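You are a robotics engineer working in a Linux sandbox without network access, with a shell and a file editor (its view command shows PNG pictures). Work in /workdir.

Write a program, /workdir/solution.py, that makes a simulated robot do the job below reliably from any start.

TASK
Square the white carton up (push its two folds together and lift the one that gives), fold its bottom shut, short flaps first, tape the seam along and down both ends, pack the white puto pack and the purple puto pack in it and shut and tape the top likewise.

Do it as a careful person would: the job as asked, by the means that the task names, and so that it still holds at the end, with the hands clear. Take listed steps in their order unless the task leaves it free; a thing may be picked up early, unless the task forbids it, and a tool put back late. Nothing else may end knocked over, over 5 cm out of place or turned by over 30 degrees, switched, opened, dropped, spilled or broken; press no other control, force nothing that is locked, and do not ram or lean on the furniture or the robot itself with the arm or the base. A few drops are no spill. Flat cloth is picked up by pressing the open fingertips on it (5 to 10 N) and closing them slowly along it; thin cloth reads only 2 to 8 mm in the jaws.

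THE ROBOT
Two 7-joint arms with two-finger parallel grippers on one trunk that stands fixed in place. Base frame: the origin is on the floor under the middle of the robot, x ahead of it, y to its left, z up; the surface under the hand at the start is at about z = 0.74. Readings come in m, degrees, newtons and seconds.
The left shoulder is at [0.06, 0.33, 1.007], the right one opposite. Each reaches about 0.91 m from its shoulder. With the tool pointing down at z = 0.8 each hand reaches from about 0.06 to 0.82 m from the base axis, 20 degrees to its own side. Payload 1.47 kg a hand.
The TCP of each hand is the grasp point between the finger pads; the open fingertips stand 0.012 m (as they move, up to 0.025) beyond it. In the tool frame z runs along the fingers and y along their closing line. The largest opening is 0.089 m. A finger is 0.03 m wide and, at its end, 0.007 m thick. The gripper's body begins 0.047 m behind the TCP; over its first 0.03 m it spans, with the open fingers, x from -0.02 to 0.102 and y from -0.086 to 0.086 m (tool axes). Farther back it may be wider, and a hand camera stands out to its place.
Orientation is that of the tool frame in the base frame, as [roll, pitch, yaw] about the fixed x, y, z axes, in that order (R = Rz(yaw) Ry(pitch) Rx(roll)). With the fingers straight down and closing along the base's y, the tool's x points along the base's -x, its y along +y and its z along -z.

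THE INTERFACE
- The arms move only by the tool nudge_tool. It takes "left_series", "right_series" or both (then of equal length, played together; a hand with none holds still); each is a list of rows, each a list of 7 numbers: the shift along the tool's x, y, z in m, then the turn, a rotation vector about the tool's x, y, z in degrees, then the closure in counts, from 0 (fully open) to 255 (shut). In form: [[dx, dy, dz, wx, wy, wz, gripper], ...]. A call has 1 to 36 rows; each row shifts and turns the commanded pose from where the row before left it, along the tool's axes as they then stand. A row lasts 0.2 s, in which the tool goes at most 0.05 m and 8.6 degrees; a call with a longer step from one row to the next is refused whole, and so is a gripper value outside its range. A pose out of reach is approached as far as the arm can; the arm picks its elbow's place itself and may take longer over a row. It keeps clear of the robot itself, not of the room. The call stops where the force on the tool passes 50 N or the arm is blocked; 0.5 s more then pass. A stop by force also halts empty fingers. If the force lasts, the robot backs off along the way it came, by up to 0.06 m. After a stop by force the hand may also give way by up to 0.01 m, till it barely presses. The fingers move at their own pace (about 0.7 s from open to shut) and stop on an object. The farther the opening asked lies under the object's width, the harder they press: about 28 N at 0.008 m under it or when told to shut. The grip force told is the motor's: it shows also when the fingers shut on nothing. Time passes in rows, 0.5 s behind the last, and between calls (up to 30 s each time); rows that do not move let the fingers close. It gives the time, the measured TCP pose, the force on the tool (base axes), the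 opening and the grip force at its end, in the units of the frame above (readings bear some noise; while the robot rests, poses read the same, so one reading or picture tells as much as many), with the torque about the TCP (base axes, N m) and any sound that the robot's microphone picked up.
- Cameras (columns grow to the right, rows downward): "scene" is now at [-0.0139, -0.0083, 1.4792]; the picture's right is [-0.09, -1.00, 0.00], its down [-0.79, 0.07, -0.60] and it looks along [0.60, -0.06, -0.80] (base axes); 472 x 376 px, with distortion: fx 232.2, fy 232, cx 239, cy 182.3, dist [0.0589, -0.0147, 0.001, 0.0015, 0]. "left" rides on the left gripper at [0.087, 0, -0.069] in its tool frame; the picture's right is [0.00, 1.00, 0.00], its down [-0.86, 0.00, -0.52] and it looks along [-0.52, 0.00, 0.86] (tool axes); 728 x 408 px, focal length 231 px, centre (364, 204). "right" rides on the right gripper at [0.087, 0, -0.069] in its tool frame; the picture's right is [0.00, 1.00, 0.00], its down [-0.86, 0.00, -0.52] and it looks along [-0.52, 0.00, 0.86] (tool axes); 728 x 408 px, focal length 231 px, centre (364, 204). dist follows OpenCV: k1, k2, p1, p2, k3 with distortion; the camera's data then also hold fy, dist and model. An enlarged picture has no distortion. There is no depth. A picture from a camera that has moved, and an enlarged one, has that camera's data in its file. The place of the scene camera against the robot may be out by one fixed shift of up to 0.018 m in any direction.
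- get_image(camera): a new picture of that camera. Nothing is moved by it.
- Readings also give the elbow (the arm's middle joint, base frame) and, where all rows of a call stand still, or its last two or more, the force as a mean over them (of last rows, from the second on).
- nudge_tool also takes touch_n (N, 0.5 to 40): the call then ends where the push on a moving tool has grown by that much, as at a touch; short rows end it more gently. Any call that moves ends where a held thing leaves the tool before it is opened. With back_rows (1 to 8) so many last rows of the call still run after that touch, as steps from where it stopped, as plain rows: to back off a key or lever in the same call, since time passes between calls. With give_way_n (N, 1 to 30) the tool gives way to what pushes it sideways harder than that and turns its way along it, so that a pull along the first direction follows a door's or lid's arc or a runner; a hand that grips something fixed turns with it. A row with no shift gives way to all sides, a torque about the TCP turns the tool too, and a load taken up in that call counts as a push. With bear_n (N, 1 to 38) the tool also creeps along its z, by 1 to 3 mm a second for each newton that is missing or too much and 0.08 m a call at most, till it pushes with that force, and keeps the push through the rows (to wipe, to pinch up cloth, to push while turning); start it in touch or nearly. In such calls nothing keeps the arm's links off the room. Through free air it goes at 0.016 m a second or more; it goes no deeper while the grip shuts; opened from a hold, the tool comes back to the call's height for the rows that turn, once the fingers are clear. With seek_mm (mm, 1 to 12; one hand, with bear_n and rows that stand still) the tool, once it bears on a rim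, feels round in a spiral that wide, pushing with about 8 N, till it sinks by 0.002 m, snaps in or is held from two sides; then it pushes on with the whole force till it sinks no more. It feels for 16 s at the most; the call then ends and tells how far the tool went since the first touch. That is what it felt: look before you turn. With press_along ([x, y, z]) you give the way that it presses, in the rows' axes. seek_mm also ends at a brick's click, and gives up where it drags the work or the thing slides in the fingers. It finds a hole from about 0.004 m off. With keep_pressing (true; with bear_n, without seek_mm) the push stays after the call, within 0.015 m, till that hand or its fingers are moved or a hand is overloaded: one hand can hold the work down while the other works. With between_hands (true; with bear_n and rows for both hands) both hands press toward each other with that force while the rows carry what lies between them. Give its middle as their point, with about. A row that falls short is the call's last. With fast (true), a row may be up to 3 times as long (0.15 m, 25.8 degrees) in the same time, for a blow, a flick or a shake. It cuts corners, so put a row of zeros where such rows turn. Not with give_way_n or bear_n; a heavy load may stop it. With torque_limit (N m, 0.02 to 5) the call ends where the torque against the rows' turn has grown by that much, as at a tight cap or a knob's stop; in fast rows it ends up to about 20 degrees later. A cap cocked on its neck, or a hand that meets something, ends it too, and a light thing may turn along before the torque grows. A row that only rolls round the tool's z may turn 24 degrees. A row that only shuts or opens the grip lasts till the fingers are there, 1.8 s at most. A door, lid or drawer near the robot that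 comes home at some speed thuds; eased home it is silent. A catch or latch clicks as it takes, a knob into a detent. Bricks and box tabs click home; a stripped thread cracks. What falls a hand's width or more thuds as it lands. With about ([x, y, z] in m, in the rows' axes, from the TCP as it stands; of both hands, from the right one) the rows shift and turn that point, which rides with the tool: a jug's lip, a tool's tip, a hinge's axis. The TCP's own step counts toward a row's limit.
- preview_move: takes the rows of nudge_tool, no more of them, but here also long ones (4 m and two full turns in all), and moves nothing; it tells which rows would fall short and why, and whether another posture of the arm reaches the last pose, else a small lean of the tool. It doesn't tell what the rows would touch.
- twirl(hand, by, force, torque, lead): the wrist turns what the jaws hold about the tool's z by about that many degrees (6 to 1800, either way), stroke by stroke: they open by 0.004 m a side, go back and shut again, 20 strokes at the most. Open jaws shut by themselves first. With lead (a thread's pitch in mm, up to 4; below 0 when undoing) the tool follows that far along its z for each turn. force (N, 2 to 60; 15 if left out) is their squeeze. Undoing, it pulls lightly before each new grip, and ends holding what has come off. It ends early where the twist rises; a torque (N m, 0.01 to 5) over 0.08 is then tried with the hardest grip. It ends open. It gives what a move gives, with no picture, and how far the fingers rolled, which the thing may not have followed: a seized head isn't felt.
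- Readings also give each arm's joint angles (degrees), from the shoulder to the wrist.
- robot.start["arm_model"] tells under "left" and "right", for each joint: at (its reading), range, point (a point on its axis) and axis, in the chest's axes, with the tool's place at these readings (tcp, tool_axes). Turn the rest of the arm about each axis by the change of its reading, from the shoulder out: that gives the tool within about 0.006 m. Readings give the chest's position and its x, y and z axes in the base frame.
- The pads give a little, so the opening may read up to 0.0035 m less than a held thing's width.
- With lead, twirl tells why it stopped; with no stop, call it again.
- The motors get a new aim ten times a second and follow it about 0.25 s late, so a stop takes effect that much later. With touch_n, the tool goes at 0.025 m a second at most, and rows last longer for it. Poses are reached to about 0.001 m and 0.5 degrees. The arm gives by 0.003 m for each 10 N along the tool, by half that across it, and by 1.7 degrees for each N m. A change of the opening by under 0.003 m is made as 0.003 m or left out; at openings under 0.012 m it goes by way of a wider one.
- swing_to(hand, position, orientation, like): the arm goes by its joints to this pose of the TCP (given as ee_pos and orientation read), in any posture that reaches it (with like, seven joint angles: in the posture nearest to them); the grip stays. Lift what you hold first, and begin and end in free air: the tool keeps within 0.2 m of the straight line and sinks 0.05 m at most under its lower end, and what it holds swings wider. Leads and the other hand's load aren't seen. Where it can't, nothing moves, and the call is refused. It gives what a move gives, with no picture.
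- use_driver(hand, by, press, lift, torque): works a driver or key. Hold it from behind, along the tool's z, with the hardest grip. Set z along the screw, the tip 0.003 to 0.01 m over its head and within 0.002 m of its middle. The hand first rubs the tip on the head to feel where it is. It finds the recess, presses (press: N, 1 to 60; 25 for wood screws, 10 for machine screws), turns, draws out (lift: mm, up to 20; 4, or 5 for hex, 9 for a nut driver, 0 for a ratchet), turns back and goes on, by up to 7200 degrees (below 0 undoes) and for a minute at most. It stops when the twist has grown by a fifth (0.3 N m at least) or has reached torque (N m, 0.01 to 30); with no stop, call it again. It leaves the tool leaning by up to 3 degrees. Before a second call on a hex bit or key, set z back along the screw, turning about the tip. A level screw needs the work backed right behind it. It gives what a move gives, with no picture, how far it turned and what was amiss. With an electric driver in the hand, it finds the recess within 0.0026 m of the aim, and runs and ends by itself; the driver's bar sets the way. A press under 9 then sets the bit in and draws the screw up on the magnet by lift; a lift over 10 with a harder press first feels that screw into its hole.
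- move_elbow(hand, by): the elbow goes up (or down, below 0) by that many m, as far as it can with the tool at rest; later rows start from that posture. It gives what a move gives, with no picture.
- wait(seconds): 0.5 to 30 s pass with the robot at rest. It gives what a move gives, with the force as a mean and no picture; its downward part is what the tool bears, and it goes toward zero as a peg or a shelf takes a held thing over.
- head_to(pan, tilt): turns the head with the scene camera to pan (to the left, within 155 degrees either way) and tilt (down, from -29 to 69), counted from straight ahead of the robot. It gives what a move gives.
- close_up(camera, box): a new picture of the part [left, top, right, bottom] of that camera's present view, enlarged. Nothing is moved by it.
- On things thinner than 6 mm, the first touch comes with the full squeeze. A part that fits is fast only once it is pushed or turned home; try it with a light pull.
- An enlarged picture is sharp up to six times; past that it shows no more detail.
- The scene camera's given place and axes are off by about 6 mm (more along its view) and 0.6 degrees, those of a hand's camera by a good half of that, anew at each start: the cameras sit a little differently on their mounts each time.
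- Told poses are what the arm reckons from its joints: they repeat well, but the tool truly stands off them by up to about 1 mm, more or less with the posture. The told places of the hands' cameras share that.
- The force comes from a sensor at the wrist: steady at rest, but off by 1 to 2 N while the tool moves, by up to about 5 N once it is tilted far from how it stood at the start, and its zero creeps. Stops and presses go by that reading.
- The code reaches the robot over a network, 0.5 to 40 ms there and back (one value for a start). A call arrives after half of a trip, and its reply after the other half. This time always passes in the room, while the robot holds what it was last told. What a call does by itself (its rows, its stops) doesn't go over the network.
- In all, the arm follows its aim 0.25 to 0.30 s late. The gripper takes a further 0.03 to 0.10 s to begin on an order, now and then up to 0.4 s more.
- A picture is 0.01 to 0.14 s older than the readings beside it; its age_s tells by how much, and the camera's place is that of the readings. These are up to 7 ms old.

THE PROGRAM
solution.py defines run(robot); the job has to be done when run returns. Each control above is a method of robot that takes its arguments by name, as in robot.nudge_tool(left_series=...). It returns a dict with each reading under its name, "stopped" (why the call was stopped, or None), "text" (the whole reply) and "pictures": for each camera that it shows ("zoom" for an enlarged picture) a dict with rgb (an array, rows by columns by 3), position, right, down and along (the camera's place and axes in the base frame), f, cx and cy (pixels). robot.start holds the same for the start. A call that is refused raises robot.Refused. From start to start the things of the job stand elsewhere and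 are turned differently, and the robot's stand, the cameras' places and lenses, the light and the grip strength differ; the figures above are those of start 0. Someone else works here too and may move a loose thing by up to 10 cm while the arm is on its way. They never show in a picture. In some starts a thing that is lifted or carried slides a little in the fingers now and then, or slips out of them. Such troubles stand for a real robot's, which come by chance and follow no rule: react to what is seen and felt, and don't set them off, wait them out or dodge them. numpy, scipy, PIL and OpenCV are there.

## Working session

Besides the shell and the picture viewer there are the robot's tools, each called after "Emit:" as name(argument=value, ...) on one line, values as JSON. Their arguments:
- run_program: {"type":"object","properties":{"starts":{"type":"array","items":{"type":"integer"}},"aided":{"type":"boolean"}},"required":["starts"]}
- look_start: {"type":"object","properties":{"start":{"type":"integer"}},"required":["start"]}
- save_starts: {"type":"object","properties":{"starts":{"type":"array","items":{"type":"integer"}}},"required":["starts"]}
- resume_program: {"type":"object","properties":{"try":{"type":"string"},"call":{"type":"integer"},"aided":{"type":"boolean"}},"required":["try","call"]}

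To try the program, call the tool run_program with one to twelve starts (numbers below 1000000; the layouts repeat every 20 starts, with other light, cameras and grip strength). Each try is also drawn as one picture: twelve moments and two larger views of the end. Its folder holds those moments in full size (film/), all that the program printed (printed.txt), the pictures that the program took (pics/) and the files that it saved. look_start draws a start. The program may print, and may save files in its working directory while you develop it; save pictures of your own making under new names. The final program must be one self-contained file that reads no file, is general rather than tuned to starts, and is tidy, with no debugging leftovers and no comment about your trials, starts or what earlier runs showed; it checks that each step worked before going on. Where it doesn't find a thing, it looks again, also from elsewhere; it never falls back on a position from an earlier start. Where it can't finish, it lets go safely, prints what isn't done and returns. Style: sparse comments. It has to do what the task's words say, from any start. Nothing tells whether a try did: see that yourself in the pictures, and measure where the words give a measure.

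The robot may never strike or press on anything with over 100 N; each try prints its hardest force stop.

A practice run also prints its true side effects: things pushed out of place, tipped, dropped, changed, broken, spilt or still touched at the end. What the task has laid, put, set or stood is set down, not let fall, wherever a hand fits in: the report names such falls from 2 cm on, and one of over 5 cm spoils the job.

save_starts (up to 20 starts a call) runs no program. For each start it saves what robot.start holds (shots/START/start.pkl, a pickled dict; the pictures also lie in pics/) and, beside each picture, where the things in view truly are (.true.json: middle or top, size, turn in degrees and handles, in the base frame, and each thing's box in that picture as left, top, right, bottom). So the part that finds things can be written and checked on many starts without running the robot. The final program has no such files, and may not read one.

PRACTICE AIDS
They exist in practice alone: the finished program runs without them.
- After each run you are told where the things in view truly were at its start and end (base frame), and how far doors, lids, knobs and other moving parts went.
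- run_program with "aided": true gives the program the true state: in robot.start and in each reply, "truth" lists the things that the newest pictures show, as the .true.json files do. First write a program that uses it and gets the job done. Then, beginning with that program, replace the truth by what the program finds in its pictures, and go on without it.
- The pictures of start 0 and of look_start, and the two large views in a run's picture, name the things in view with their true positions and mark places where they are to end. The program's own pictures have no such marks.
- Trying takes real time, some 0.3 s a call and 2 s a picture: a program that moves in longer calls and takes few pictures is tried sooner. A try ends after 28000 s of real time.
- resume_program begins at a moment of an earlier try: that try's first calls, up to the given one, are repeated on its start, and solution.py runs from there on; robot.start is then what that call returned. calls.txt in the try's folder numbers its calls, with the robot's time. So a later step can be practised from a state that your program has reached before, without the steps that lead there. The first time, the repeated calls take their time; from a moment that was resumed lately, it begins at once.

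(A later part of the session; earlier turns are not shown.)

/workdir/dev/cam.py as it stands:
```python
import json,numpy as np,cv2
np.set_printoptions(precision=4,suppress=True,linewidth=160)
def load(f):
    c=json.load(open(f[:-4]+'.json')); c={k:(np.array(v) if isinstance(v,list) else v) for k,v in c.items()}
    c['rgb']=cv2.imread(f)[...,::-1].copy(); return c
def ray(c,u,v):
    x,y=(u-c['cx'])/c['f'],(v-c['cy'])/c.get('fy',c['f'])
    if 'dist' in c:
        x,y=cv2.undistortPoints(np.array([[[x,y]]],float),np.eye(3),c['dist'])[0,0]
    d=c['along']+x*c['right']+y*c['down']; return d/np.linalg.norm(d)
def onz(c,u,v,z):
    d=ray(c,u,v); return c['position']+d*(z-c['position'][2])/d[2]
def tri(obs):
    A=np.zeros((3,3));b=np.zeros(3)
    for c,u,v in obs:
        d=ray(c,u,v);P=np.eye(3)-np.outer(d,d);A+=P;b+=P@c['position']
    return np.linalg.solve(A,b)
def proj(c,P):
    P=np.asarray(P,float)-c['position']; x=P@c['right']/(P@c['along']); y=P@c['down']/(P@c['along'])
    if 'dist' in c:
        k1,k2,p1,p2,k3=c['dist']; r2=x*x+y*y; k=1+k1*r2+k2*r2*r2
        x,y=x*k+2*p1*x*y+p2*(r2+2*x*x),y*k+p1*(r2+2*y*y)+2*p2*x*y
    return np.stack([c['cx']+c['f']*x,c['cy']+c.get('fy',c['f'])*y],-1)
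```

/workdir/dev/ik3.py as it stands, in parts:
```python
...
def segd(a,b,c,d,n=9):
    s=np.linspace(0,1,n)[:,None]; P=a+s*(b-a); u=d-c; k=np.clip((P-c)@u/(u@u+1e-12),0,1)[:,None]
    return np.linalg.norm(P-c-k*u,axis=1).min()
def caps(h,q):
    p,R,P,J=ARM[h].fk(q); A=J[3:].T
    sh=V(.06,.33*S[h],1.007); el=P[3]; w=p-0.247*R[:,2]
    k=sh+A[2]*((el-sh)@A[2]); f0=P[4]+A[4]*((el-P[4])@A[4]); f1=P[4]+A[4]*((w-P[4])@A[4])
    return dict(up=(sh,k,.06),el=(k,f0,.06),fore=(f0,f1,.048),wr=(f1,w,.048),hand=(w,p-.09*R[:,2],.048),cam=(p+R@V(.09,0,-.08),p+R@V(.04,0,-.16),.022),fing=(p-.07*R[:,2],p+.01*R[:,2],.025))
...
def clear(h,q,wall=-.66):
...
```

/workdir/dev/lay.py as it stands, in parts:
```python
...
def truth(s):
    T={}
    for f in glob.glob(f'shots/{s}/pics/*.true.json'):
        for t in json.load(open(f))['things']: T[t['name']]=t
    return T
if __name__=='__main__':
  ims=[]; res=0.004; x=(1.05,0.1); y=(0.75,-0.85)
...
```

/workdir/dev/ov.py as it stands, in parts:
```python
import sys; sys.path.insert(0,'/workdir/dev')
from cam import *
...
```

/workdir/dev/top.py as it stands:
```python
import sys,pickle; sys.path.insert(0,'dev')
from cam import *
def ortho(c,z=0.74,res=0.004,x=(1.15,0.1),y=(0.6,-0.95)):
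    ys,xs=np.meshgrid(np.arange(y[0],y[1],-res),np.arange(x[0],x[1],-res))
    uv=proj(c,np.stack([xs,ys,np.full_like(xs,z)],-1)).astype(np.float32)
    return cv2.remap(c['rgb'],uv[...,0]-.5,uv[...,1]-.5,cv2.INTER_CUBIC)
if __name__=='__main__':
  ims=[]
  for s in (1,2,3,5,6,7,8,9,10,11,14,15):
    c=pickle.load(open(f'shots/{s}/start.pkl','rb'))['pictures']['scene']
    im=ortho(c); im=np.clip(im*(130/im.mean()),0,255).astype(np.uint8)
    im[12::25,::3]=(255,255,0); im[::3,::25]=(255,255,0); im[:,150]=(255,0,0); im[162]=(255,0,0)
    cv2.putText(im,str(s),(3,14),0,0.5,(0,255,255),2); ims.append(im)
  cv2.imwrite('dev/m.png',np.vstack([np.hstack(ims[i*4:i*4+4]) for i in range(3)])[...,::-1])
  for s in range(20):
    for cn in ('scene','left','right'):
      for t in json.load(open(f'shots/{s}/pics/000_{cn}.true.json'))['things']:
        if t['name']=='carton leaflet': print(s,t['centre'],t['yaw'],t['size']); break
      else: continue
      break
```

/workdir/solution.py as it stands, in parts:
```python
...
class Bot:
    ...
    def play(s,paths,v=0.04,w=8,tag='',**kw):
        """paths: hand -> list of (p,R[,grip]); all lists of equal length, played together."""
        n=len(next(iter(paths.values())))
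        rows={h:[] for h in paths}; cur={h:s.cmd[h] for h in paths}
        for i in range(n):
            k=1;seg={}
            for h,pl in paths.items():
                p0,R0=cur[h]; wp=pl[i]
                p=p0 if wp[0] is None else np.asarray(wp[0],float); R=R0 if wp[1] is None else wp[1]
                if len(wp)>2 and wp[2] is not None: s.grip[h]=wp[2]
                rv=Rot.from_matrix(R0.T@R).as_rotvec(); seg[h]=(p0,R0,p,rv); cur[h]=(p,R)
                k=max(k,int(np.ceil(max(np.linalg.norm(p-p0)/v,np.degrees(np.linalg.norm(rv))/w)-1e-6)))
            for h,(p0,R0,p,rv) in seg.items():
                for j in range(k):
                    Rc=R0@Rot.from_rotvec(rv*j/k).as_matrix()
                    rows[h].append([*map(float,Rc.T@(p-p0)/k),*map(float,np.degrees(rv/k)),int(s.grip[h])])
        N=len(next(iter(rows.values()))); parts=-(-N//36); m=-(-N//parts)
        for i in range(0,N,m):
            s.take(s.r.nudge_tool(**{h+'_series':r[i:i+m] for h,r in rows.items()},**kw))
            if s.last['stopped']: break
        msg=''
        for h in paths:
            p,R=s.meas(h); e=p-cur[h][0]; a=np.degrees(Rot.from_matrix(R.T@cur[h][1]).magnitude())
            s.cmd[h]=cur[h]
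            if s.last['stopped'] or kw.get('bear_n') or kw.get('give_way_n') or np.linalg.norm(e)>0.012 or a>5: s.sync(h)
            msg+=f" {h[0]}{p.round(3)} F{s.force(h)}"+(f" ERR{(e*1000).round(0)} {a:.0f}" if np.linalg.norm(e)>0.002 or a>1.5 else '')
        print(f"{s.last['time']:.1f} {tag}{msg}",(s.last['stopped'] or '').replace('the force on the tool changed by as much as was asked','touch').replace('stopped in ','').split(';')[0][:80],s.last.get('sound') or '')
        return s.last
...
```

```bash
cd /workdir
mkdir -p dev/src; cat > dev/src/a_motion.py <<'E'
import cv2
import numpy as np
from scipy import ndimage
from scipy.spatial.transform import Rotation

X, Y, Z = np.eye(3)
HANDS = ("left", "right")
SIDE = {"left": 1, "right": -1}
TABLE = 0.74
OPENING = 0.0887
TIP = 0.0245                  # shut fingertips beyond the TCP


class Trouble(Exception):
    """A step did not come out as it should."""


def vec(*a):
    return np.array(a, float)


def unit(a):
    return a / np.linalg.norm(a)


def cos(deg):
    return np.cos(np.radians(deg))


def sin(deg):
    return np.sin(np.radians(deg))


def turn(axis, deg):
    return Rotation.from_rotvec(unit(axis) * np.radians(deg)).as_matrix()


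def heading(deg):
    return vec(cos(deg), sin(deg), 0)


def wrap(deg, period=360):
    return (deg + period / 2) % period - period / 2


def frame(z, x):
    z = unit(z)
    x = unit(x - z * (x @ z))
    return np.column_stack([x, np.cross(z, x), z])


def rotvec(R):
    return Rotation.from_matrix(R).as_rotvec()


def closure(gap):
    return int(round(255 * (1 - gap / OPENING)))


class Arm:
    """Kinematics of one arm, to choose postures that last through a move."""

    def __init__(self, model, chest):
        self.zero = np.radians(model["at"])
        self.limits = np.radians(model["range"])
        self.points = np.array(model["point"]) + chest
        self.axes = np.array([unit(np.array(a, float)) for a in model["axis"]])
        self.tcp = np.array(model["tcp"]) + chest
        self.tool = np.array(model["tool_axes"]).T

    def chain(self, q):
        turns = Rotation.from_rotvec(self.axes * (q - self.zero)[:, None]).as_matrix()
        R, t, points, axes = np.eye(3), np.zeros(3), [], []
        for r, point, axis in zip(turns, self.points, self.axes):
            points.append(R @ point + t)
            axes.append(R @ axis)
            t, R = t + R @ (point - r @ point), R @ r
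        return R @ self.tcp + t, R @ self.tool, np.array(points), np.array(axes)

    def step(self, q, p, R):
        at, tool, points, axes = self.chain(q)
        J = np.vstack([np.cross(axes, at - points).T, 0.3 * axes.T])
        miss = np.r_[p - at, 0.3 * rotvec(R @ tool.T)]
        size = np.linalg.norm(miss)
        dq = J.T @ np.linalg.solve(J @ J.T + 1e-4 * np.eye(6), miss * min(1, 0.1 / (size + 1e-9)))
        idle = np.linalg.svd(J)[2][-1]
        rise = idle[:3] @ np.cross(axes[:3], points[3] - points[:3])[:, 2]
        return dq, size, idle * np.clip(3 * rise, -0.1, 0.1)

    def solve(self, q, p, R, elbow_up=True):
        for i in range(60):
            dq, miss, up = self.step(q, p, R)
            q = np.clip(q + dq + up * (elbow_up and i < 50), *self.limits.T)
        return q if miss < 0.002 else None

    def follow(self, q, poses):
        """The posture after these poses, and the least margin to a joint limit in degrees."""
        p0, R0 = self.chain(q)[:2]
        margin = 90.0
        for p, R, *_ in poses:
            w = rotvec(R @ R0.T)
            n = 1 + int(max(np.linalg.norm(p - p0) / 0.04, np.linalg.norm(w) / 0.15))
            for s in np.arange(1, n + 1) / n:
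                for _ in range(3):
                    dq, miss, _ = self.step(q, p0 + s * (p - p0), Rotation.from_rotvec(s * w).as_matrix() @ R0)
                    q = q + dq
                room = np.degrees(np.minimum(q - self.limits[:, 0], self.limits[:, 1] - q)).min()
                margin = min(margin, room if miss < 0.003 else -90)
            p0, R0 = p, R
        return q, margin


class Hands:
    """Moves the tools through poses (position, axes[, closure]) of the base frame."""

    def __init__(self, robot):
        self.robot, self.now = robot, robot.start
        chest = vec(*robot.start["chest position"])
        self.arms = {h: Arm(robot.start["arm_model"][h], chest) for h in HANDS}
        self.aim = {h: self.pose(h) for h in HANDS}
        self.grip = {h: max(0, closure(self.gap(h))) for h in HANDS}

    def pose(self, h):
        R = Rotation.from_euler("xyz", self.now[h + "_orientation"], degrees=True).as_matrix()
        return vec(*self.now[h + "_ee_pos"]), R

    def force(self, h):
        return vec(*self.now[h + "_wrist_force"])

    def gap(self, h):
        return self.now[h + "_finger_gap"]

    def joints(self, h):
        return np.radians(self.now[h + "_joint angles"])

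    def wait(self, seconds):
        self.now = self.robot.wait(seconds=seconds)

    def rows(self, paths, step, twist):
        rows, at = {h: [] for h in paths}, dict(self.aim)
        for stage in zip(*paths.values()):
            legs, n = {}, 1
            for h, (p, R, *grip) in zip(paths, stage):
                self.grip[h] = grip[0] if grip else self.grip[h]
                p0, R0 = at[h]
                legs[h], at[h] = (R0, p - p0, rotvec(R0.T @ R)), (p, R)
                n = max(n, np.linalg.norm(p - p0) / step, np.degrees(np.linalg.norm(legs[h][2])) / twist)
            n = int(np.ceil(n - 1e-6))
            for h, (R0, shift, w) in legs.items():
                for i in range(n):
                    R = R0 @ Rotation.from_rotvec(w * i / n).as_matrix()
                    rows[h].append([*(R.T @ shift / n).tolist(), *np.degrees(w / n).tolist(), self.grip[h]])
        return rows, at

    def move(self, paths, step=0.03, twist=7.0, touch=None):
        """Plays the hands' paths together. Returns whether a touch of that force ended them."""
        rows, end = self.rows(paths, step, twist)
        count = len(next(iter(rows.values())))
        size = -(-count // -(-count // 36))
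        for i in range(0, count, size):
            series = {h + "_series": r[i:i + size] for h, r in rows.items()}
            self.now = self.robot.nudge_tool(**series, **({"touch_n": touch} if touch else {}))
            if self.now["stopped"]:
                break
        stopped = self.now["stopped"]
        short = [h for h in paths if np.linalg.norm(self.pose(h)[0] - end[h][0]) > 0.02]
        self.aim = {**end, **{h: self.pose(h) for h in (paths if stopped or short else ())}}
        if stopped and touch and "as much as was asked" in stopped:
            return True
        if stopped or short:
            raise Trouble(stopped or f"the {short[0]} arm fell short of its aim")
        return False

    def go(self, h, *path, **how):
        return self.move({h: path}, **how)

    def shift(self, shifts, **how):
        return self.move({h: [(self.aim[h][0] + d, self.aim[h][1])] for h, d in shifts.items()}, **how)

    def close(self, h, grip):
        self.go(h, (*self.aim[h], grip))

    def swing(self, h, p, R, q):
        angles = Rotation.from_matrix(R).as_euler("xyz", degrees=True)
        try:
            self.now = self.robot.swing_to(hand=h, position=p.tolist(), orientation=angles.tolist(),
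                                           like=np.degrees(q).tolist())
        except self.robot.Refused as why:
            raise Trouble(f"the {h} arm can't swing there: {why}")
        if self.now["stopped"] or np.linalg.norm(self.pose(h)[0] - p) > 0.01:
            self.aim[h] = self.pose(h)
            raise Trouble(self.now["stopped"] or f"the {h} arm's swing fell short")
        self.aim[h] = (p, R)

    def posture(self, h, path):
        """An elbow-up posture at the path's start from which the arm can follow all of it."""
        arm, best = self.arms[h], (-90, None)
        for roll in (0, -110, 110):
            q = arm.solve(np.radians([0, 0, 0, 110, 0, 70, roll]), *path[0][:2])
            margin = -90 if q is None else arm.follow(q, path)[1]
            if margin > best[0]:
                best = (margin, q)
            if margin > 25:
                break
        if best[0] < 0:
            raise Trouble(f"out of the {h} arm's reach")
        return best

    def travel(self, paths):
        """Goes through free air to the start of each path: straight if the posture stays good."""
        straight = {}
        for h, path in paths.items():
            arm, (margin, q) = self.arms[h], self.posture(h, path)
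            reached, room = arm.follow(self.joints(h), path[:1])
            room = min(room, arm.follow(reached, path)[1])
            drop = arm.chain(q)[2][3, 2] - arm.chain(reached)[2][3, 2]
            if room > min(10, margin - 3) and drop < 0.02:
                straight[h] = path[:1]
            else:
                self.swing(h, *path[0][:2], q)
                if len(path[0]) > 2 and path[0][2] != self.grip[h]:
                    straight[h] = path[:1]
        if straight:
            self.move(straight, step=0.04, twist=8.0)
E
python3 - <<'E'
import pickle
s=pickle.load(open('/workdir/shots/0/start.pkl','rb')); print([k for k in s]); print(s['chest position'])
import json
T=json.load(open('/workdir/shots/0/pics/000_scene.true.json'))['things']
for t in T:
    if t['name'] in('white puto pack','white carton inside','red tape gun','white carton','white carton left wall'): print(t)
E
```

```text
['stopped', 'text', 'time', 'left_ee_pos', 'left_orientation', 'left_wrist_force', 'left_wrist_torque', 'left_finger_gap', 'left_grip_force', 'left_joint angles', 'left_elbow', 'right_ee_pos', 'right_orientation', 'right_wrist_force', 'right_wrist_torque', 'right_finger_gap', 'right_grip_force', 'right_joint angles', 'right_elbow', 'chest position', 'chest axes', 'head pan, tilt', 'pictures', 'arm_model']
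[0.0, 0.0, 1.007]
{'name': 'white carton', 'centre': [0.485, -0.153, 0.741], 'size': [0.22, 0.1, 0.003], 'yaw': -102.0, 'tilt': 0, 'foot_top_z': [0.74, 0.743]}
{'name': 'white puto pack', 'centre': [0.525, 0.056, 0.762], 'size': [0.196, 0.056, 0.045], 'yaw': -4.0, 'tilt': 0, 'foot_top_z': [0.74, 0.785], 'box': [201, 162, 218, 210]}
{'name': 'white carton inside', 'top': [0.442, -0.143, 0.818], 'size': [0.208, 0.138], 'yaw': -102.0}
{'name': 'white carton left wall', 'centre': [0.493, -0.118, 0.748], 'moves': 'turns', 'axis': [-0.98, 0.21, 0.0], 'pivot': [0.477, -0.192, 0.749], 'now': 2.0, 'shut_open': [90.0, 0.0], 'box': [235, 179, 276, 202]}
{'name': 'red tape gun', 'centre': [0.6, -0.454, 0.769], 'size': [0.307, 0.125, 0.058], 'yaw': 28.0, 'tilt': 0, 'foot_top_z': [0.74, 0.798], 'handles': [[0.525, -0.513, 0.769]], 'box': [311, 141, 372, 185]}
```

```bash
cd /workdir; cat > dev/src/c_job.py <<'E'


PACKS = ("white", "purple")
SPOT_Y, SQUARE_Y = -0.11, -0.04
ROLLER = vec(0.1415, -0.0505, 0.030)      # in the gun's frame: x to the nose, z off its plate
HANDLE = vec(-0.058, -0.017, 0.0294)
FORWARD = frame(-Z, X)                    # tool down, its camera on the far side
TAKEN, HELD = turn(Y, -40) @ FORWARD, turn(Y, -46.5) @ FORWARD


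def by_tip(point, R, *grip, tip=TIP):
    return (point - tip * R[:, 2], R, *grip)


def leaning(out, lean, x):
    """The tool pointing down with its body leaning towards out."""
    return frame(-cos(lean) * Z - sin(lean) * out, x)


class Job:
    def __init__(self, robot):
        self.hands = Hands(robot)
        self.eyes = Eyes(robot, self.hands)

    # ---- looking

    def watch_pose(self, h, at):
        out = SIDE[h] * Y
        return vec(at[0], at[1], 1.08) + 0.26 * out, leaning(out, 15, out), 0

    def look(self, stance, hands=HANDS):
        at = self.box.centre
        self.hands.travel({h: [self.watch_pose(h, at)] for h in hands})
        self.box = self.eyes.carton(self.box, stance, hands)
        return self.box

    def survey(self):
        self.hands.shift({h: (1.12 - self.hands.aim[h][0][2]) * Z for h in HANDS})
        self.hands.travel({h: [self.watch_pose(h, (0.42, -0.08))] for h in HANDS})
        self.flat, self.packs, self.gun = self.eyes.survey()
        self.spot = vec(np.clip(self.flat[0][0], 0.40, 0.49), SPOT_Y, 0)

    # ---- the packs

    def take_pack(self, name, height, offset=0.0):
        """Grips a pack with the TCP that high over its foot; returns the tool's axes."""
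        hands = self.hands
        for _ in range(2):
            centre, yaw = self.packs[name]
            R = frame(-Z, heading(wrap(yaw - 20, 180) + 20))
            hands.travel({"left": [(centre + 0.2 * Z, R, 0), (centre + height * Z, R)]})
            self.packs[name] = self.eyes.pack(name, self.packs[name])
        centre, yaw = self.packs[name]
        R = frame(-Z, heading(wrap(yaw - 20, 180) + 20))
        grasp = centre + height * Z - offset * R[:, 0]
        hands.go("left", (grasp + 0.05 * Z, R), (grasp, R))
        hands.close("left", 125)
        if abs(hands.gap("left") - 0.055) > 0.005:
            raise Trouble(f"missed the {name} pack")
        return R

    def clear_packs(self):
        hands, free = self.hands, 0.56
        for name in sorted(PACKS, key=lambda n: -self.packs[n][0][1]):
            R = self.take_pack(name, 0.031)
            to = vec(self.spot[0] - 0.03, free, TABLE)
            hands.go("left", (hands.aim["left"][0] + 0.07 * Z, R), (to + 0.101 * Z, FORWARD), (to + 0.037 * Z, FORWARD))
            hands.go("left", (to + 0.027 * Z, FORWARD), touch=2, step=0.003)
            hands.close("left", 0)
            hands.shift({"left": 0.14 * Z})
            self.packs[name] = (to, 0.0)
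            free -= 0.14

    # ---- squaring

    def slide_flat(self):
        """Squeezes the flat carton lightly by its folds and slides it square in front of the robot."""
        hands, (centre, yaw) = self.hands, self.flat
        goal = vec(self.spot[0], SQUARE_Y, TABLE)
        swivel = wrap(-90 - yaw)

        def at(h, s, half, z):
            u = heading(yaw + swivel * np.clip(1.4 * s - 0.4, 0, 1))
            middle = centre + (goal - centre) * min(1, 1.6 * s)
            return by_tip(middle - SIDE[h] * (half[h] + 0.016) * u + z * Z, frame(-Z, u), 255)

        wide, stages = dict.fromkeys(HANDS, 0.198), np.linspace(0, 1, 13)
        hands.travel({h: [at(h, 0, wide, 0.2)] + [at(h, s, wide, 0) for s in stages] for h in HANDS})
        hands.move({h: [at(h, 0, wide, 0.012)] for h in HANDS})
        hands.move({h: [at(h, 0, wide, 0.0012)] for h in HANDS}, step=0.004)
        if not hands.move({h: [at(h, 0, dict.fromkeys(HANDS, 0.176), 0.0012)] for h in HANDS}, step=0.002, touch=2):
            raise Trouble("the flat carton isn't between the fingers")
        half = {h: abs((hands.aim[h][0] - centre) @ heading(yaw)) - 0.016 - 0.002 for h in HANDS}
        hands.move({h: [at(h, s, half, 0.0012) for s in stages] for h in HANDS}, step=0.015, twist=4)
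        hands.move({h: [at(h, 1, wide, 0.0012), at(h, 1, wide, 0.12)] for h in HANDS})
        self.flat = (goal, -90.0)

    def square(self):
        hands = self.hands
        centre, yaw = self.flat
        u = heading(yaw)
        v = np.cross(Z, u)

        def finger(h, point, lean):
            return by_tip(point, leaning(-SIDE[h] * u, lean, v), 255)

        lean = {"left": 8, "right": 10}
        beside = {h: centre - SIDE[h] * 0.203 * u for h in HANDS}
        hands.travel({h: [finger(h, beside[h] + z * Z, lean[h]) for z in (0.12, 0)] for h in HANDS})
        hands.move({h: [finger(h, beside[h] + 0.008 * Z, lean[h])] for h in HANDS})
        for h in HANDS:
            hands.shift({h: -0.014 * Z}, touch=3, step=0.002)
        hands.shift({"left": 0.012 * u + 0.0003 * Z, "right": 0.0055 * Z}, step=0.004)
        if not hands.shift({"right": -0.03 * u}, touch=4, step=0.002):
            raise Trouble("the flat carton isn't between the fingers")
        (stop, Rl), (start, Rr) = hands.aim["left"], hands.aim["right"]
        toe = stop + TIP * Rl[:, 2]

        def fold(angle, press):
            return start + 0.15 * ((cos(angle) - cos(2)) * u + (sin(angle) - sin(2)) * Z) - press * (cos(angle) * u + sin(angle) * Z), Rr

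        hands.go("right", fold(2, 0.004), fold(7, 0.005), step=0.004)
        push = 0
        for press in np.arange(0.008, 0.03, 0.003):
            hands.go("right", fold(8, press))
            push, before = hands.force("right") @ u, push
            if push < before + 0.5:
                break
        else:
            raise Trouble("the carton's fold doesn't give")
        arc = ((15, press * 0.7, 8), (25, 0.005, 8), (40, 0.004, 8), (55, 0.003, 18), (70, 0.002, 27), (82, 0.001, 35))
        for a, p, tilt in arc:
            hands.move({"right": [fold(a, p)], "left": [finger("left", toe + 0.007 * (sin(tilt) - sin(8)) * Z, tilt)]}, step=0.008, twist=3)
            self.eyes.peek()
        hands.shift({"left": -0.04 * u + 0.02 * Z}, step=0.01)
        hands.shift({"left": -0.16 * u + 0.16 * Z})
        for a in (95, 105, 115, 125):
            hands.go("right", fold(a - 5, 0.001), fold(a, 0.001), step=0.008)
            self.eyes.peek()
        hands.go("right", *[fold(a, 0.001) for a in (130, 135, 140, 145)], step=0.002, touch=5)
        self.eyes.peek()
        hands.wait(8)
        hands.go("right", *[fold(a, -0.002) for a in (130, 120, 110, 100, 90, 80)], step=0.008)
        hands.shift({"right": 0.03 * u + 0.08 * Z})
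        self.box = Box(centre - 0.075 * u, yaw + 90, "lying")

    # ---- turning over

    def tip_over(self, stance):
        """Squeezes the carton by its ends, turns its near side up and sets it down on the work spot."""
        hands, box = self.hands, self.box
        middle = box.centre + (box.height + 0.008) * Z
        aim = turn(box.left, -38) @ -Z

        def pinch(h, half, up=0.0):
            out = SIDE[h] * box.left
            R = frame(cos(30) * aim - sin(30) * out, out)
            return middle + half * out + up * Z - R @ vec(-0.014, 0, 0.0238), R, 110

        after = Box(self.spot + TABLE * Z, 0.0, stance)
        lifted = max(box.height, after.height) + 0.055

        def carried(pose, s, height):
            R = turn(Z, -box.yaw * s) @ turn(box.left, 90 * s)
            centre = box.centre + s * (after.centre - box.centre) + height * Z
            return centre + R @ (pose[0] - box.centre - box.height * Z), R @ pose[1]

        stages = np.linspace(0, 1, 16)
        hands.travel({h: [pinch(h, 0.16, 0.14), pinch(h, 0.125)] + [carried(pinch(h, 0.11), s, lifted) for s in stages]
                      for h in HANDS})
        hands.move({h: [pinch(h, 0.15, 0.02), pinch(h, 0.125)] for h in HANDS})
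        if not hands.move({h: [pinch(h, 0.10)] for h in HANDS}, touch=3, step=0.003):
            raise Trouble("the carton isn't between the hands")
        hands.shift({h: -0.0035 * SIDE[h] * box.left for h in HANDS})
        held = dict(hands.aim)
        hands.move({h: [carried(held[h], s, lifted) for s in stages] + [carried(held[h], 1, after.height + 0.008)]
                    for h in HANDS}, step=0.02, twist=6.1)
        hands.move({h: [carried(held[h], 1, after.height - 0.006)] for h in HANDS}, touch=2, step=0.002)
        hands.shift({h: 0.02 * SIDE[h] * Y for h in HANDS}, step=0.005)
        hands.shift({h: 0.04 * SIDE[h] * Y + 0.12 * Z for h in HANDS})
        self.box = after

    # ---- flaps

    def fold_short(self):
        hands, box = self.hands, self.box

        def finger(h, angle, clear=0.0, reach=0.048):
            out = SIDE[h] * box.left
            R = leaning(out, 15, out)
            normal, along = cos(angle) * out + sin(angle) * Z, cos(angle) * Z - sin(angle) * out
            hinge = box.top + 0.1115 * out - 0.003 * Z
            return by_tip(hinge + reach * along + normal * (0.0015 + clear + 0.016 * abs(R[:, 0] @ normal)), R, 255)

        hands.travel({h: [finger(h, 0, 0.03, 0.11), finger(h, 120)] for h in HANDS})
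        hands.move({h: [finger(h, 0, 0.025)] for h in HANDS})
        hands.move({h: [finger(h, a) for a in range(0, 121, 10)] for h in HANDS}, step=0.008)
        hands.wait(8)
        hands.move({h: [finger(h, a) for a in (105, 90, 75, 60)] for h in HANDS}, step=0.01)
        hands.shift({h: 0.1 * Z + 0.03 * SIDE[h] * box.left for h in HANDS})

    def on_edge(self, out, angle, press, lean, aside=0.0):
        """The shut fingertips bearing on a long flap's free edge."""
        box = self.box
        R = leaning(out, lean, -box.far)
        edge = box.top + 0.0765 * out + 0.0755 * (cos(angle) * Z - sin(angle) * out)
        return by_tip(edge + aside * out + press * R[:, 2], R, 255)

    def fold_near(self):
        hands, box = self.hands, self.box
        R = leaning(box.far, 6, box.far)
        hold = lambda z: by_tip(box.top + 0.025 * box.far + z * Z, R, 0, tip=0.0123)
        edge = lambda angle, press: self.on_edge(-box.far, angle, press, 20)
        hands.travel({"left": [hold(0.12), hold(0)], "right": [edge(0, -0.05), edge(88, 0)]})
        hands.move({"left": [hold(0.05)], "right": [edge(0, -0.012)]})
        hands.go("left", hold(-0.011), step=0.01)
        hands.go("right", edge(0, 0.003), step=0.004)
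        hands.go("right", *[edge(a, 0.003) for a in range(5, 41, 5)], step=0.004)
        self.eyes.peek()
        hands.shift({"left": 0.13 * Z + 0.02 * box.far})
        hands.go("right", *[edge(a, 0.003) for a in (50, 60, 70, 80)], step=0.007)
        self.eyes.peek()
        hands.wait(4)
        hands.go("right", *[edge(a, -0.002) for a in (70, 55, 40)], step=0.012)
        hands.shift({"right": 0.09 * Z})

    def fold_far(self):
        hands, box = self.hands, self.box
        edge = lambda angle, press: self.on_edge(box.far, angle, press, 3, 0.004)
        hands.travel({"right": [edge(0, -0.05), edge(88, 0)]})
        hands.go("right", edge(0, -0.012))
        hands.go("right", edge(0, 0.003), step=0.004)
        hands.go("right", *[edge(a, 0.003) for a in range(5, 86, 8)], step=0.006)
        self.eyes.peek()
        hands.wait(4)
        hands.go("right", *[edge(a, -0.002) for a in (70, 55, 40)], step=0.012)
        hands.shift({"right": 0.09 * Z})

    # ---- taping

    def gun_pose(self, tool, up=0.0):
        centre, yaw = self.gun
        return centre + turn(Z, yaw) @ HANDLE + up * Z, turn(Z, yaw) @ tool

    def carry_pose(self):
        return vec(self.spot[0], SPOT_Y - 0.17, 1.17), HELD

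    def take_gun(self):
        hands = self.hands
        hands.travel({"right": [(*self.gun_pose(TAKEN, 0.2), 130), self.gun_pose(TAKEN)]})
        self.gun = self.eyes.gun(self.gun)
        hands.go("right", self.gun_pose(TAKEN, 0.06))
        hands.go("right", self.gun_pose(TAKEN), step=0.015)
        hands.close("right", 255)
        if abs(hands.gap("right") - 0.021) > 0.005:
            raise Trouble("missed the tape gun's handle")
        hands.go("right", self.gun_pose(TAKEN, 0.33), self.carry_pose())

    def put_gun(self):
        hands = self.hands
        path = [self.carry_pose(), self.gun_pose(HELD, 0.33), self.gun_pose(HELD, 0.012)]
        hands.swing("right", *path[0], hands.posture("right", path)[1])
        hands.go("right", *path[1:])
        hands.go("right", self.gun_pose(HELD, -0.004), touch=3, step=0.002)
        hands.close("right", 130)
        hands.shift({"right": -0.05 * hands.aim["right"][1][:, 2] + 0.01 * Z}, step=0.015)
        hands.shift({"right": 0.2 * Z})

    def tape(self):
        hands, box = self.hands, self.box
        face, end = box.top + 0.0015 * Z, 0.113

        def gun(along, up, tilt):
            """The roller's middle over the seam; the handle tilts from upright towards the left."""
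            G = frame(-box.far, -sin(tilt) * box.left - cos(tilt) * Z)
            return face + along * box.left + up * Z - G @ (ROLLER - HANDLE), G @ HELD

        R = leaning(box.left, 11, box.left)
        hold = lambda z: by_tip(face + 0.03 * box.left + z * Z, R, 82, tip=0.021)
        hands.travel({"left": [hold(0.12), hold(0)]})
        hands.go("left", hold(0.06))
        hands.go("left", hold(-0.001), step=0.01)
        start = gun(-end - 0.035, 0.06, -2)
        hands.swing("right", *start, hands.arms["right"].solve(np.radians([40, -54, -26, 142, -42, 50, -143]), *start, False))
        hands.go("right", gun(-end - 0.027, -0.06, -2))
        weight = hands.force("right")
        if not hands.go("right", gun(-end, -0.06, -2), touch=2, step=0.002):
            raise Trouble("the roller found no end wall")
        wall = (hands.aim["right"][0] - gun(0, 0, -2)[0]) @ box.left + 0.003
        hands.go("right", gun(wall, -0.06, -2), gun(wall, 0, -2), step=0.008)
        hands.go("right", *[gun(wall + 0.011 * (1 - cos(a)), 0.0115 * sin(a), -2) for a in (30, 60, 90)], gun(-0.055, 0.0115, -2), step=0.006)
        self.eyes.peek()
        hands.shift({"left": 0.07 * Z + 0.03 * box.left})
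        hands.travel({"left": [(vec(0.35, 0.45, 1.1), R)]})
        hands.travel({"left": [(vec(0.2, 0.68, 1.1), R)]})
        for along, tilt in ((-0.01, 16), (0.04, 36), (0.1, 56)):
            hands.go("right", gun(along, 0.012, tilt), step=0.012, twist=5)
        self.eyes.peek()
        hands.go("right", *[gun(end + 0.013 * sin(a), 0.013 * cos(a), 56) for a in (0, 30, 60, 90)], step=0.004)
        hands.go("right", gun(end + 0.011, -0.005, 56), gun(end + 0.003, -0.007, 56), step=0.003)
        hands.go("right", gun(end - 0.004, -0.062, 56), step=0.005)
        self.eyes.peek()
        hands.go("right", gun(end - 0.004, -0.062, 25), twist=4)
        hands.go("right", gun(end + 0.03, -0.062, 27), step=0.006)
        hands.go("right", gun(end + 0.04, 0.06, 27), gun(0, 0.06, 10), start)

    def shut(self, stance):
        self.look(stance)
        self.fold_short()
        self.look(stance)
        self.fold_near()
        self.look(stance)
        self.fold_far()
        self.look(stance)
        self.take_gun()
        self.tape()
        self.put_gun()
        self.look(stance)

    def pack(self, name, side):
        hands, box = self.hands, self.box
        R = self.take_pack(name, 0.057, 0.012)
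        hands.go("left", (hands.aim["left"][0] + 0.2 * Z, R))
        out = side * box.far
        R = leaning(-out, 18, box.left)
        edge = box.centre + 0.006 * Z + 0.015 * out - 0.012 * box.left
        low = edge + 0.028 * (cos(18) * out + sin(18) * Z) - 0.057 * R[:, 2]
        hands.go("left", (low + 0.2 * Z - 0.008 * out, R))
        hands.go("left", (low + 0.1 * Z - 0.008 * out, R), (low + 0.008 * Z, R), step=0.015)
        hands.go("left", (low - 0.004 * Z, R), touch=2, step=0.002)
        self.eyes.peek()
        hands.close("left", closure(0.064))
        hands.go("left", (low + 0.1 * Z - 0.012 * out, R), (low + 0.2 * Z - 0.012 * out, R), step=0.015)
E
cat > dev/src/b_truth.py <<'E'


class Box:
    HEIGHTS = {"lying": 0.078, "inverted": 0.1255, "upright": 0.0515}

    def __init__(self, centre, yaw, stance):
        self.centre, self.yaw, self.stance = vec(centre[0], centre[1], TABLE), yaw, stance
        self.far, self.left = heading(yaw), heading(yaw + 90)
        self.height = self.HEIGHTS[stance]
        self.top = self.centre + (self.height + 0.05) * Z


class Eyes:
    def __init__(s, robot, hands):
        s.robot, s.hands, s.T, s.fresh = robot, hands, {}, set()
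        s.take(robot.start)
    def take(s, r):
        for t in r.get('truth') or []:
            s.T[t['name']] = t; s.fresh.add(t['name'])
    def shots(s, cams):
        s.fresh = set()
        for c in cams: s.take(s.robot.get_image(camera=c))
    def state(s):
        ab = lambda n: ''.join(w[0] for w in n.split()[2:4])
        c = s.T.get('white carton', {})
        print('     T', ' '.join(f"{ab(n)}={t['now']:.0f}" for n, t in sorted(s.T.items(), key=lambda a: ab(a[0])[::-1])
              if 'now' in t and n in s.fresh and abs(t['now']) > 1.5 and ab(n) != 'bw'), *((c.get('centre'), c.get('yaw'), c.get('tilt')) if 'white carton' in s.fresh else ()))
    def peek(s):
        if PEEK:
            s.fresh = set(); s.take(s.robot.close_up(camera='scene', box=[150, 90, 350, 250])); s.state()
    def P(s, n): return vec(*s.T['white carton ' + n]['centre'])
    def thing(s, n):
        t = s.T[n]; return vec(*t['centre'][:2], TABLE), t['yaw']
    def survey(s):
        s.shots(['scene', 'left', 'right'])
        a, b = s.P('left wall'), s.P('back wall'); u = unit((b - a) * [1, 1, 0])
        c = a + 0.111 * u; c[2] = TABLE
        return (c, np.degrees(np.arctan2(u[1], u[0]))), {n: s.thing(n + ' puto pack') for n in PACKS}, s.thing('red tape gun')
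    def pack(s, n, old):
        s.shots(['left']); return s.thing(n + ' puto pack')
    def gun(s, old):
        s.shots(['right']); return s.thing('red tape gun')
    def carton(s, old, stance, hands):
        s.shots(list(hands) + ['scene']); s.state()
        a, b = s.P('left wall'), s.P('right wall')
        if not {'white carton left wall', 'white carton right wall'} <= s.fresh: print('STALE')
        d = a - b
        if d[1] < 0: d = -d
        yaw = np.degrees(np.arctan2(d[1], d[0])) - 90
        if stance != 'lying' and 'white carton' in s.fresh: yaw = wrap(s.T['white carton']['yaw'] + 90, 180)
        print('     box', ((a + b) / 2).round(4), round(yaw, 1))
        return Box((a + b) / 2, yaw, stance)
E
cat > dev/src/d_log.py <<'E'


import inspect
np.set_printoptions(precision=3, suppress=True, linewidth=200)
PEEK = False
def _where():
    f = [x for x in inspect.stack(0) if x.frame.f_locals.get('self').__class__.__name__ == 'Job']
    return f"{f[0].function}:{f[0].lineno}" if f else ''
def _logged(fn):
    def w(self, *a, **k):
        hs = [a[0]] if isinstance(a[0], str) else list(a[0])
        try:
            return fn(self, *a, **k)
        finally:
            n = self.now; o = f"{n['time']:.0f} {_where()} {'SW' if fn.__name__ == 'swing' else ''}"
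            for h in hs:
                p = self.pose(h)[0]; e = (p - self.aim[h][0]) * 1000
                o += f" {h[0]}{p} F{self.force(h)}" + (f" e{e.round(0)}" if np.linalg.norm(e) > 2 else '')
                if fn.__name__ == 'swing' or k.get('step') == 0.04: o += f" q{np.degrees(self.joints(h)).round(0)}"
            print(' '.join(o.replace('. ', ' ').replace('.]', ']').replace('[ ', '[').split()), (n['stopped'] or '').replace('the force on the tool changed by as much as was asked', 'touch').replace('stopped in ', '').split(';')[0][:90], n.get('sound') or '')
    return w
Hands.move = _logged(Hands.move); Hands.swing = _logged(Hands.swing)
_init = Hands.__init__
def _hands(self, robot):
    if 'arm_model' not in robot.start: robot.start['arm_model'] = ARM_MODEL
    _init(self, robot)
    for h in HANDS:
        if self.now[h + '_grip_force'] > 5: self.grip[h] = 255 if self.gap(h) < 0.04 else 125
Hands.__init__ = _hands
E
python3 - <<'E'
import pickle,json
s=pickle.load(open('/workdir/shots/0/start.pkl','rb'))
open('/workdir/dev/src/d_log.py','a').write('ARM_MODEL = '+json.dumps(s['arm_model'])+'\n')
E
cat > dev/build.sh <<'E'
#!/bin/bash
# build.sh eyes-part : solution.py for practice = motion + eyes + job + log + dev/exp.py
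cd /workdir; cat dev/src/a_motion.py dev/src/${1:-b_truth}.py dev/src/c_job.py dev/src/d_log.py dev/exp.py > solution.py; python3 -m py_compile solution.py
E
chmod +x dev/build.sh; cat > dev/exp.py <<'E'

def run(robot):
    global PEEK
    j=Job(robot); j.survey(); j.clear_packs(); j.slide_flat(); PEEK=True; j.square(); j.look('lying')
E
dev/build.sh
cat > dev/fake.py <<'E'
"""Kinematic stand-in for the robot, to catch errors and reach problems offline."""
import sys,pickle,json,glob,numpy as np
sys.path.insert(0,'/workdir'); sys.path.insert(0,'/workdir/dev')
import solution as M
from scipy.spatial.transform import Rotation as Rot
import ik3
from lay import truth
class Fake:
    class Refused(Exception): pass
    def __init__(s,n):
        s.start=pickle.load(open(f'/workdir/shots/{n}/start.pkl','rb')); s.T=truth(n); s.start['truth']=list(s.T.values())
        s.arm={h:M.Arm(s.start['arm_model'][h],np.array([0,0,1.007])) for h in M.HANDS}
        s.q={h:np.radians(s.start[h+'_joint angles']) for h in M.HANDS}; s.g={h:0 for h in M.HANDS}; s.t=0; s.worst={}
        s.cmd={h:s.arm[h].chain(s.q[h])[:2] for h in M.HANDS}; s.wall=-0.62 if 'red tape gun' not in s.T else max(-.82,s.T['red tape gun']['centre'][1]-.21)
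    def note(s,k,v):
        w=M._where().split(':')[0]; 
        if v[0]<s.worst.get((w,k),(9e9,))[0]: s.worst[w,k]=(*v,M._where())
    def check(s):
        for h in M.HANDS:
            m,j=ik3.margin(h,s.q[h][None]); s.note('lim',(m,h,j)); s.note('clr',(*ik3.clear(h,s.q[h],s.wall),h))
        a,b=(ik3.caps(h,s.q[h]) for h in M.HANDS)
        s.note('arms',min((ik3.segd(*a[i][:2],*b[k][:2])-a[i][2]-b[k][2],i,k) for i in a for k in b))
    def reply(s,stopped=None):
        r=dict(stopped=stopped,time=s.t)
        for h in M.HANDS:
            p,R=s.arm[h].chain(s.q[h])[:2]; gap=0.0887*(1-s.g[h]/255)
            if s.g[h]==125: gap=.055
            if s.g[h]==255 and h=='right': gap=.021
            r.update({h+'_ee_pos':p,h+'_orientation':Rot.from_matrix(R).as_euler('xyz',degrees=True),h+'_wrist_force':[0,0,0],h+'_finger_gap':gap,h+'_joint angles':np.degrees(s.q[h]),h+'_grip_force':0})
        return r
    def nudge_tool(s,touch_n=None,**k):
        n=len(next(iter(k.values()))); assert 1<=n<=36
        for i in range(int(n*0.55) if touch_n else n):
            for h in M.HANDS:
                if h+'_series' in k:
                    r=np.array(k[h+'_series'][i]); assert np.linalg.norm(r[:3])<=.05 and np.linalg.norm(r[3:6])<=8.6 and 0<=r[6]<=255
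                    p,R=s.cmd[h]; s.cmd[h]=(p+R@r[:3],R@Rot.from_rotvec(r[3:6],degrees=True).as_matrix()); s.g[h]=r[6]
                    for _ in range(3): s.q[h]=np.clip(s.q[h]+s.arm[h].step(s.q[h],*s.cmd[h])[0],*s.arm[h].limits.T)
            s.t+=.2
            if i%3==2 or i==n-1: s.check()
        s.t+=.5
        return s.reply('the force on the tool changed by as much as was asked' if touch_n else None)
    def swing_to(s,hand,position,orientation,like):
        s.cmd[hand]=(np.array(position),Rot.from_euler('xyz',orientation,degrees=True).as_matrix()); q0=s.q[hand]
        for a in np.linspace(0,1,8): s.q[hand]=q0+a*(np.radians(like)-q0); s.check()
        s.t+=4; return s.reply()
    def wait(s,seconds): s.t+=seconds; return s.reply()
    def get_image(s,camera): return {}
    def close_up(s,camera,box): return {}
def whole(j):
    j.survey(); j.clear_packs(); j.slide_flat(); j.square(); j.look('lying'); j.tip_over('inverted'); j.shut('inverted')
    j.tip_over('lying'); j.look('lying'); j.tip_over('upright'); j.look('upright'); j.pack('white',1); j.look('upright'); j.pack('purple',-1); j.shut('upright')
if __name__=='__main__':
    import io,contextlib
    M.Eyes.carton=lambda s,old,stance,hands:M.Box(old.centre,old.yaw,stance)
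    M.Eyes.pack=lambda s,n,old:old
    for n in map(int,sys.argv[1:]):
        r=Fake(n)
        if 'red tape gun' not in r.T: r.start['truth'].append(dict(name='red tape gun',centre=[r.T['white carton left wall']['centre'][0]+.08,-.56],yaw=15)); r.wall=-.77
        o=io.StringIO()
        with contextlib.redirect_stdout(o):
            try: whole(M.Job(r)); e=''
            except M.Trouble as x: e=str(x)+' | '+o.getvalue().splitlines()[-1]
        open(f'/tmp/fake{n}.txt','w').write(o.getvalue())
        print(n,f'{r.t:.0f}s',o.getvalue().count('SW'),'swings',e,[(k[1],round(float(v[0]),3),*v[1:]) for k,v in r.worst.items() if v[0]<{'lim':8,'clr':.015,'arms':.015}[k[1]]],flush=True)
E
(python3 dev/fake.py 6 14 > /tmp/a.txt 2>&1 & python3 dev/fake.py 13 9 > /tmp/b.txt 2>&1; wait); cat /tmp/a.txt /tmp/b.txt
```

```text
Traceback (most recent call last):
  File "/workdir/dev/fake.py", line 4, in <module>
    import solution as M
  File "/workdir/solution.py", line 639, in <module>
    ARM_MODEL = {"left": {"at": [40.29, -7.44, -11.89, 121.38, -1.65, 65.94, -150.81], "range": [[-175.0, 175.0], [-116.0, 118.0], [-175.0, 175.0], [-3.0, 181.0], [-175.0, 175.0], [-95.0, 178.0], [-175.0, 175.0]], "point": [[0.06, 0.33, 0.0], [0.06, 0.33, 0.0], [0.031, 0.3545, 0.2905], [0.0769, 0.3299, 0.2972], [0.3786, 0.164, 0.2281], [0.3786, 0.164, 0.2281], [0.4449, 0.1269, 0.1311]], "axis": [[0.0, 0.0, -1.0], [0.6466, 0.7628, 0.0], [0.0988, -0.0838, -0.9916], [0.477, 0.8785, -0.0267], [-0.7971, 0.4452, 0.4081], [0.4874, 0.8732, -0.0004], [0.0006, 0.0001, 1.0]], "slides": [false, false, false, false, false, false, false], "tcp": [0.4448, 0.1269, -0.0187], "tool_axes": [[-1.0, -0.0004, 0.0006], [-0.0004, 1.0, -0.0001], [-0.0006, -0.0001, -1.0]]}, "right": {"at": [81.35, -31.15, -48.09, 121.83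, -23.01, 80.95, -138.48], "range": [[-175.0, 175.0], [-116.0, 118.0], [-175.0, 175.0], [-3.0, 181.0], [-175.0, 175.0], [-95.0, 178.0], [-175.0, 175.0]], "point": [[0.06, -0.33, 0.0], [0.06, -0.33, 0.0], [0.0372, -0.4798, 0.2508], [0.0804, -0.456, 0.2689], [0.362, -0.2469, 0.2853], [0.362, -0.2469, 0.2853], [0.4189, -0.1966, 0.1883]], "axis": [[0.0, 0.0, 1.0], [-0.9886, 0.1504, 0.0], [-0.0778, -0.5114, 0.8558], [-0.5646, 0.7301, 0.3849], [0.7391, 0.6548, -0.1578], [-0.6633, 0.7484, -0.0012], [0.0004, -0.0012, -1.0]], "slides": [false, false, false, false, false, false, false], "tcp": [0.419, -0.1968, 0.0385], "tool_axes": [[-1.0, -0.0004, -0.0004], [-0.0004, 1.0, -0.0012], [0.0004, -0.0012, -1.0]]}}
                                                                                                                                                                                                                                                                                                                                                                                                                                                                                                                                                                                                       ^^^^^
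NameError: name 'false' is not defined. Did you mean: 'False'?
Traceback (most recent call last):
  File "/workdir/dev/fake.py", line 4, in <module>
    import solution as M
  File "/workdir/solution.py", line 639, in <module>
    ARM_MODEL = {"left": {"at": [40.29, -7.44, -11.89, 121.38, -1.65, 65.94, -150.81], "range": [[-175.0, 175.0], [-116.0, 118.0], [-175.0, 175.0], [-3.0, 181.0], [-175.0, 175.0], [-95.0, 178.0], [-175.0, 175.0]], "point": [[0.06, 0.33, 0.0], [0.06, 0.33, 0.0], [0.031, 0.3545, 0.2905], [0.0769, 0.3299, 0.2972], [0.3786, 0.164, 0.2281], [0.3786, 0.164, 0.2281], [0.4449, 0.1269, 0.1311]], "axis": [[0.0, 0.0, -1.0], [0.6466, 0.7628, 0.0], [0.0988, -0.0838, -0.9916], [0.477, 0.8785, -0.0267], [-0.7971, 0.4452, 0.4081], [0.4874, 0.8732, -0.0004], [0.0006, 0.0001, 1.0]], "slides": [false, false, false, false, false, false, false], "tcp": [0.4448, 0.1269, -0.0187], "tool_axes": [[-1.0, -0.0004, 0.0006], [-0.0004, 1.0, -0.0001], [-0.0006, -0.0001, -1.0]]}, "right": {"at": [81.35, -31.15, -48.09, 121.83, -23.01, 80.95, -138.48], "range": [[-175.0, 175.0], [-116.0, 118.0], [-175.0, 175.0], [-3.0, 181.0], [-175.0, 175.0], [-95.0, 178.0], [-175.0, 175.0]], "point": [[0.06, -0.33, 0.0], [0.06, -0.33, 0.0], [0.0372, -0.4798, 0.2508], [0.0804, -0.456, 0.2689], [0.362, -0.2469, 0.2853], [0.362, -0.2469, 0.2853], [0.4189, -0.1966, 0.1883]], "axis": [[0.0, 0.0, 1.0], [-0.9886, 0.1504, 0.0], [-0.0778, -0.5114, 0.8558], [-0.5646, 0.7301, 0.3849], [0.7391, 0.6548, -0.1578], [-0.6633, 0.7484, -0.0012], [0.0004, -0.0012, -1.0]], "slides": [false, false, false, false, false, false, false], "tcp": [0.419, -0.1968, 0.0385], "tool_axes": [[-1.0, -0.0004, -0.0004], [-0.0004, 1.0, -0.0012], [0.0004, -0.0012, -1.0]]}}
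                                                                                                                                                                                                                                                                                                                                                                                                                                                                                                                                                                                                       ^^^^^
NameError: name 'false' is not defined. Did you mean: 'False'?
```

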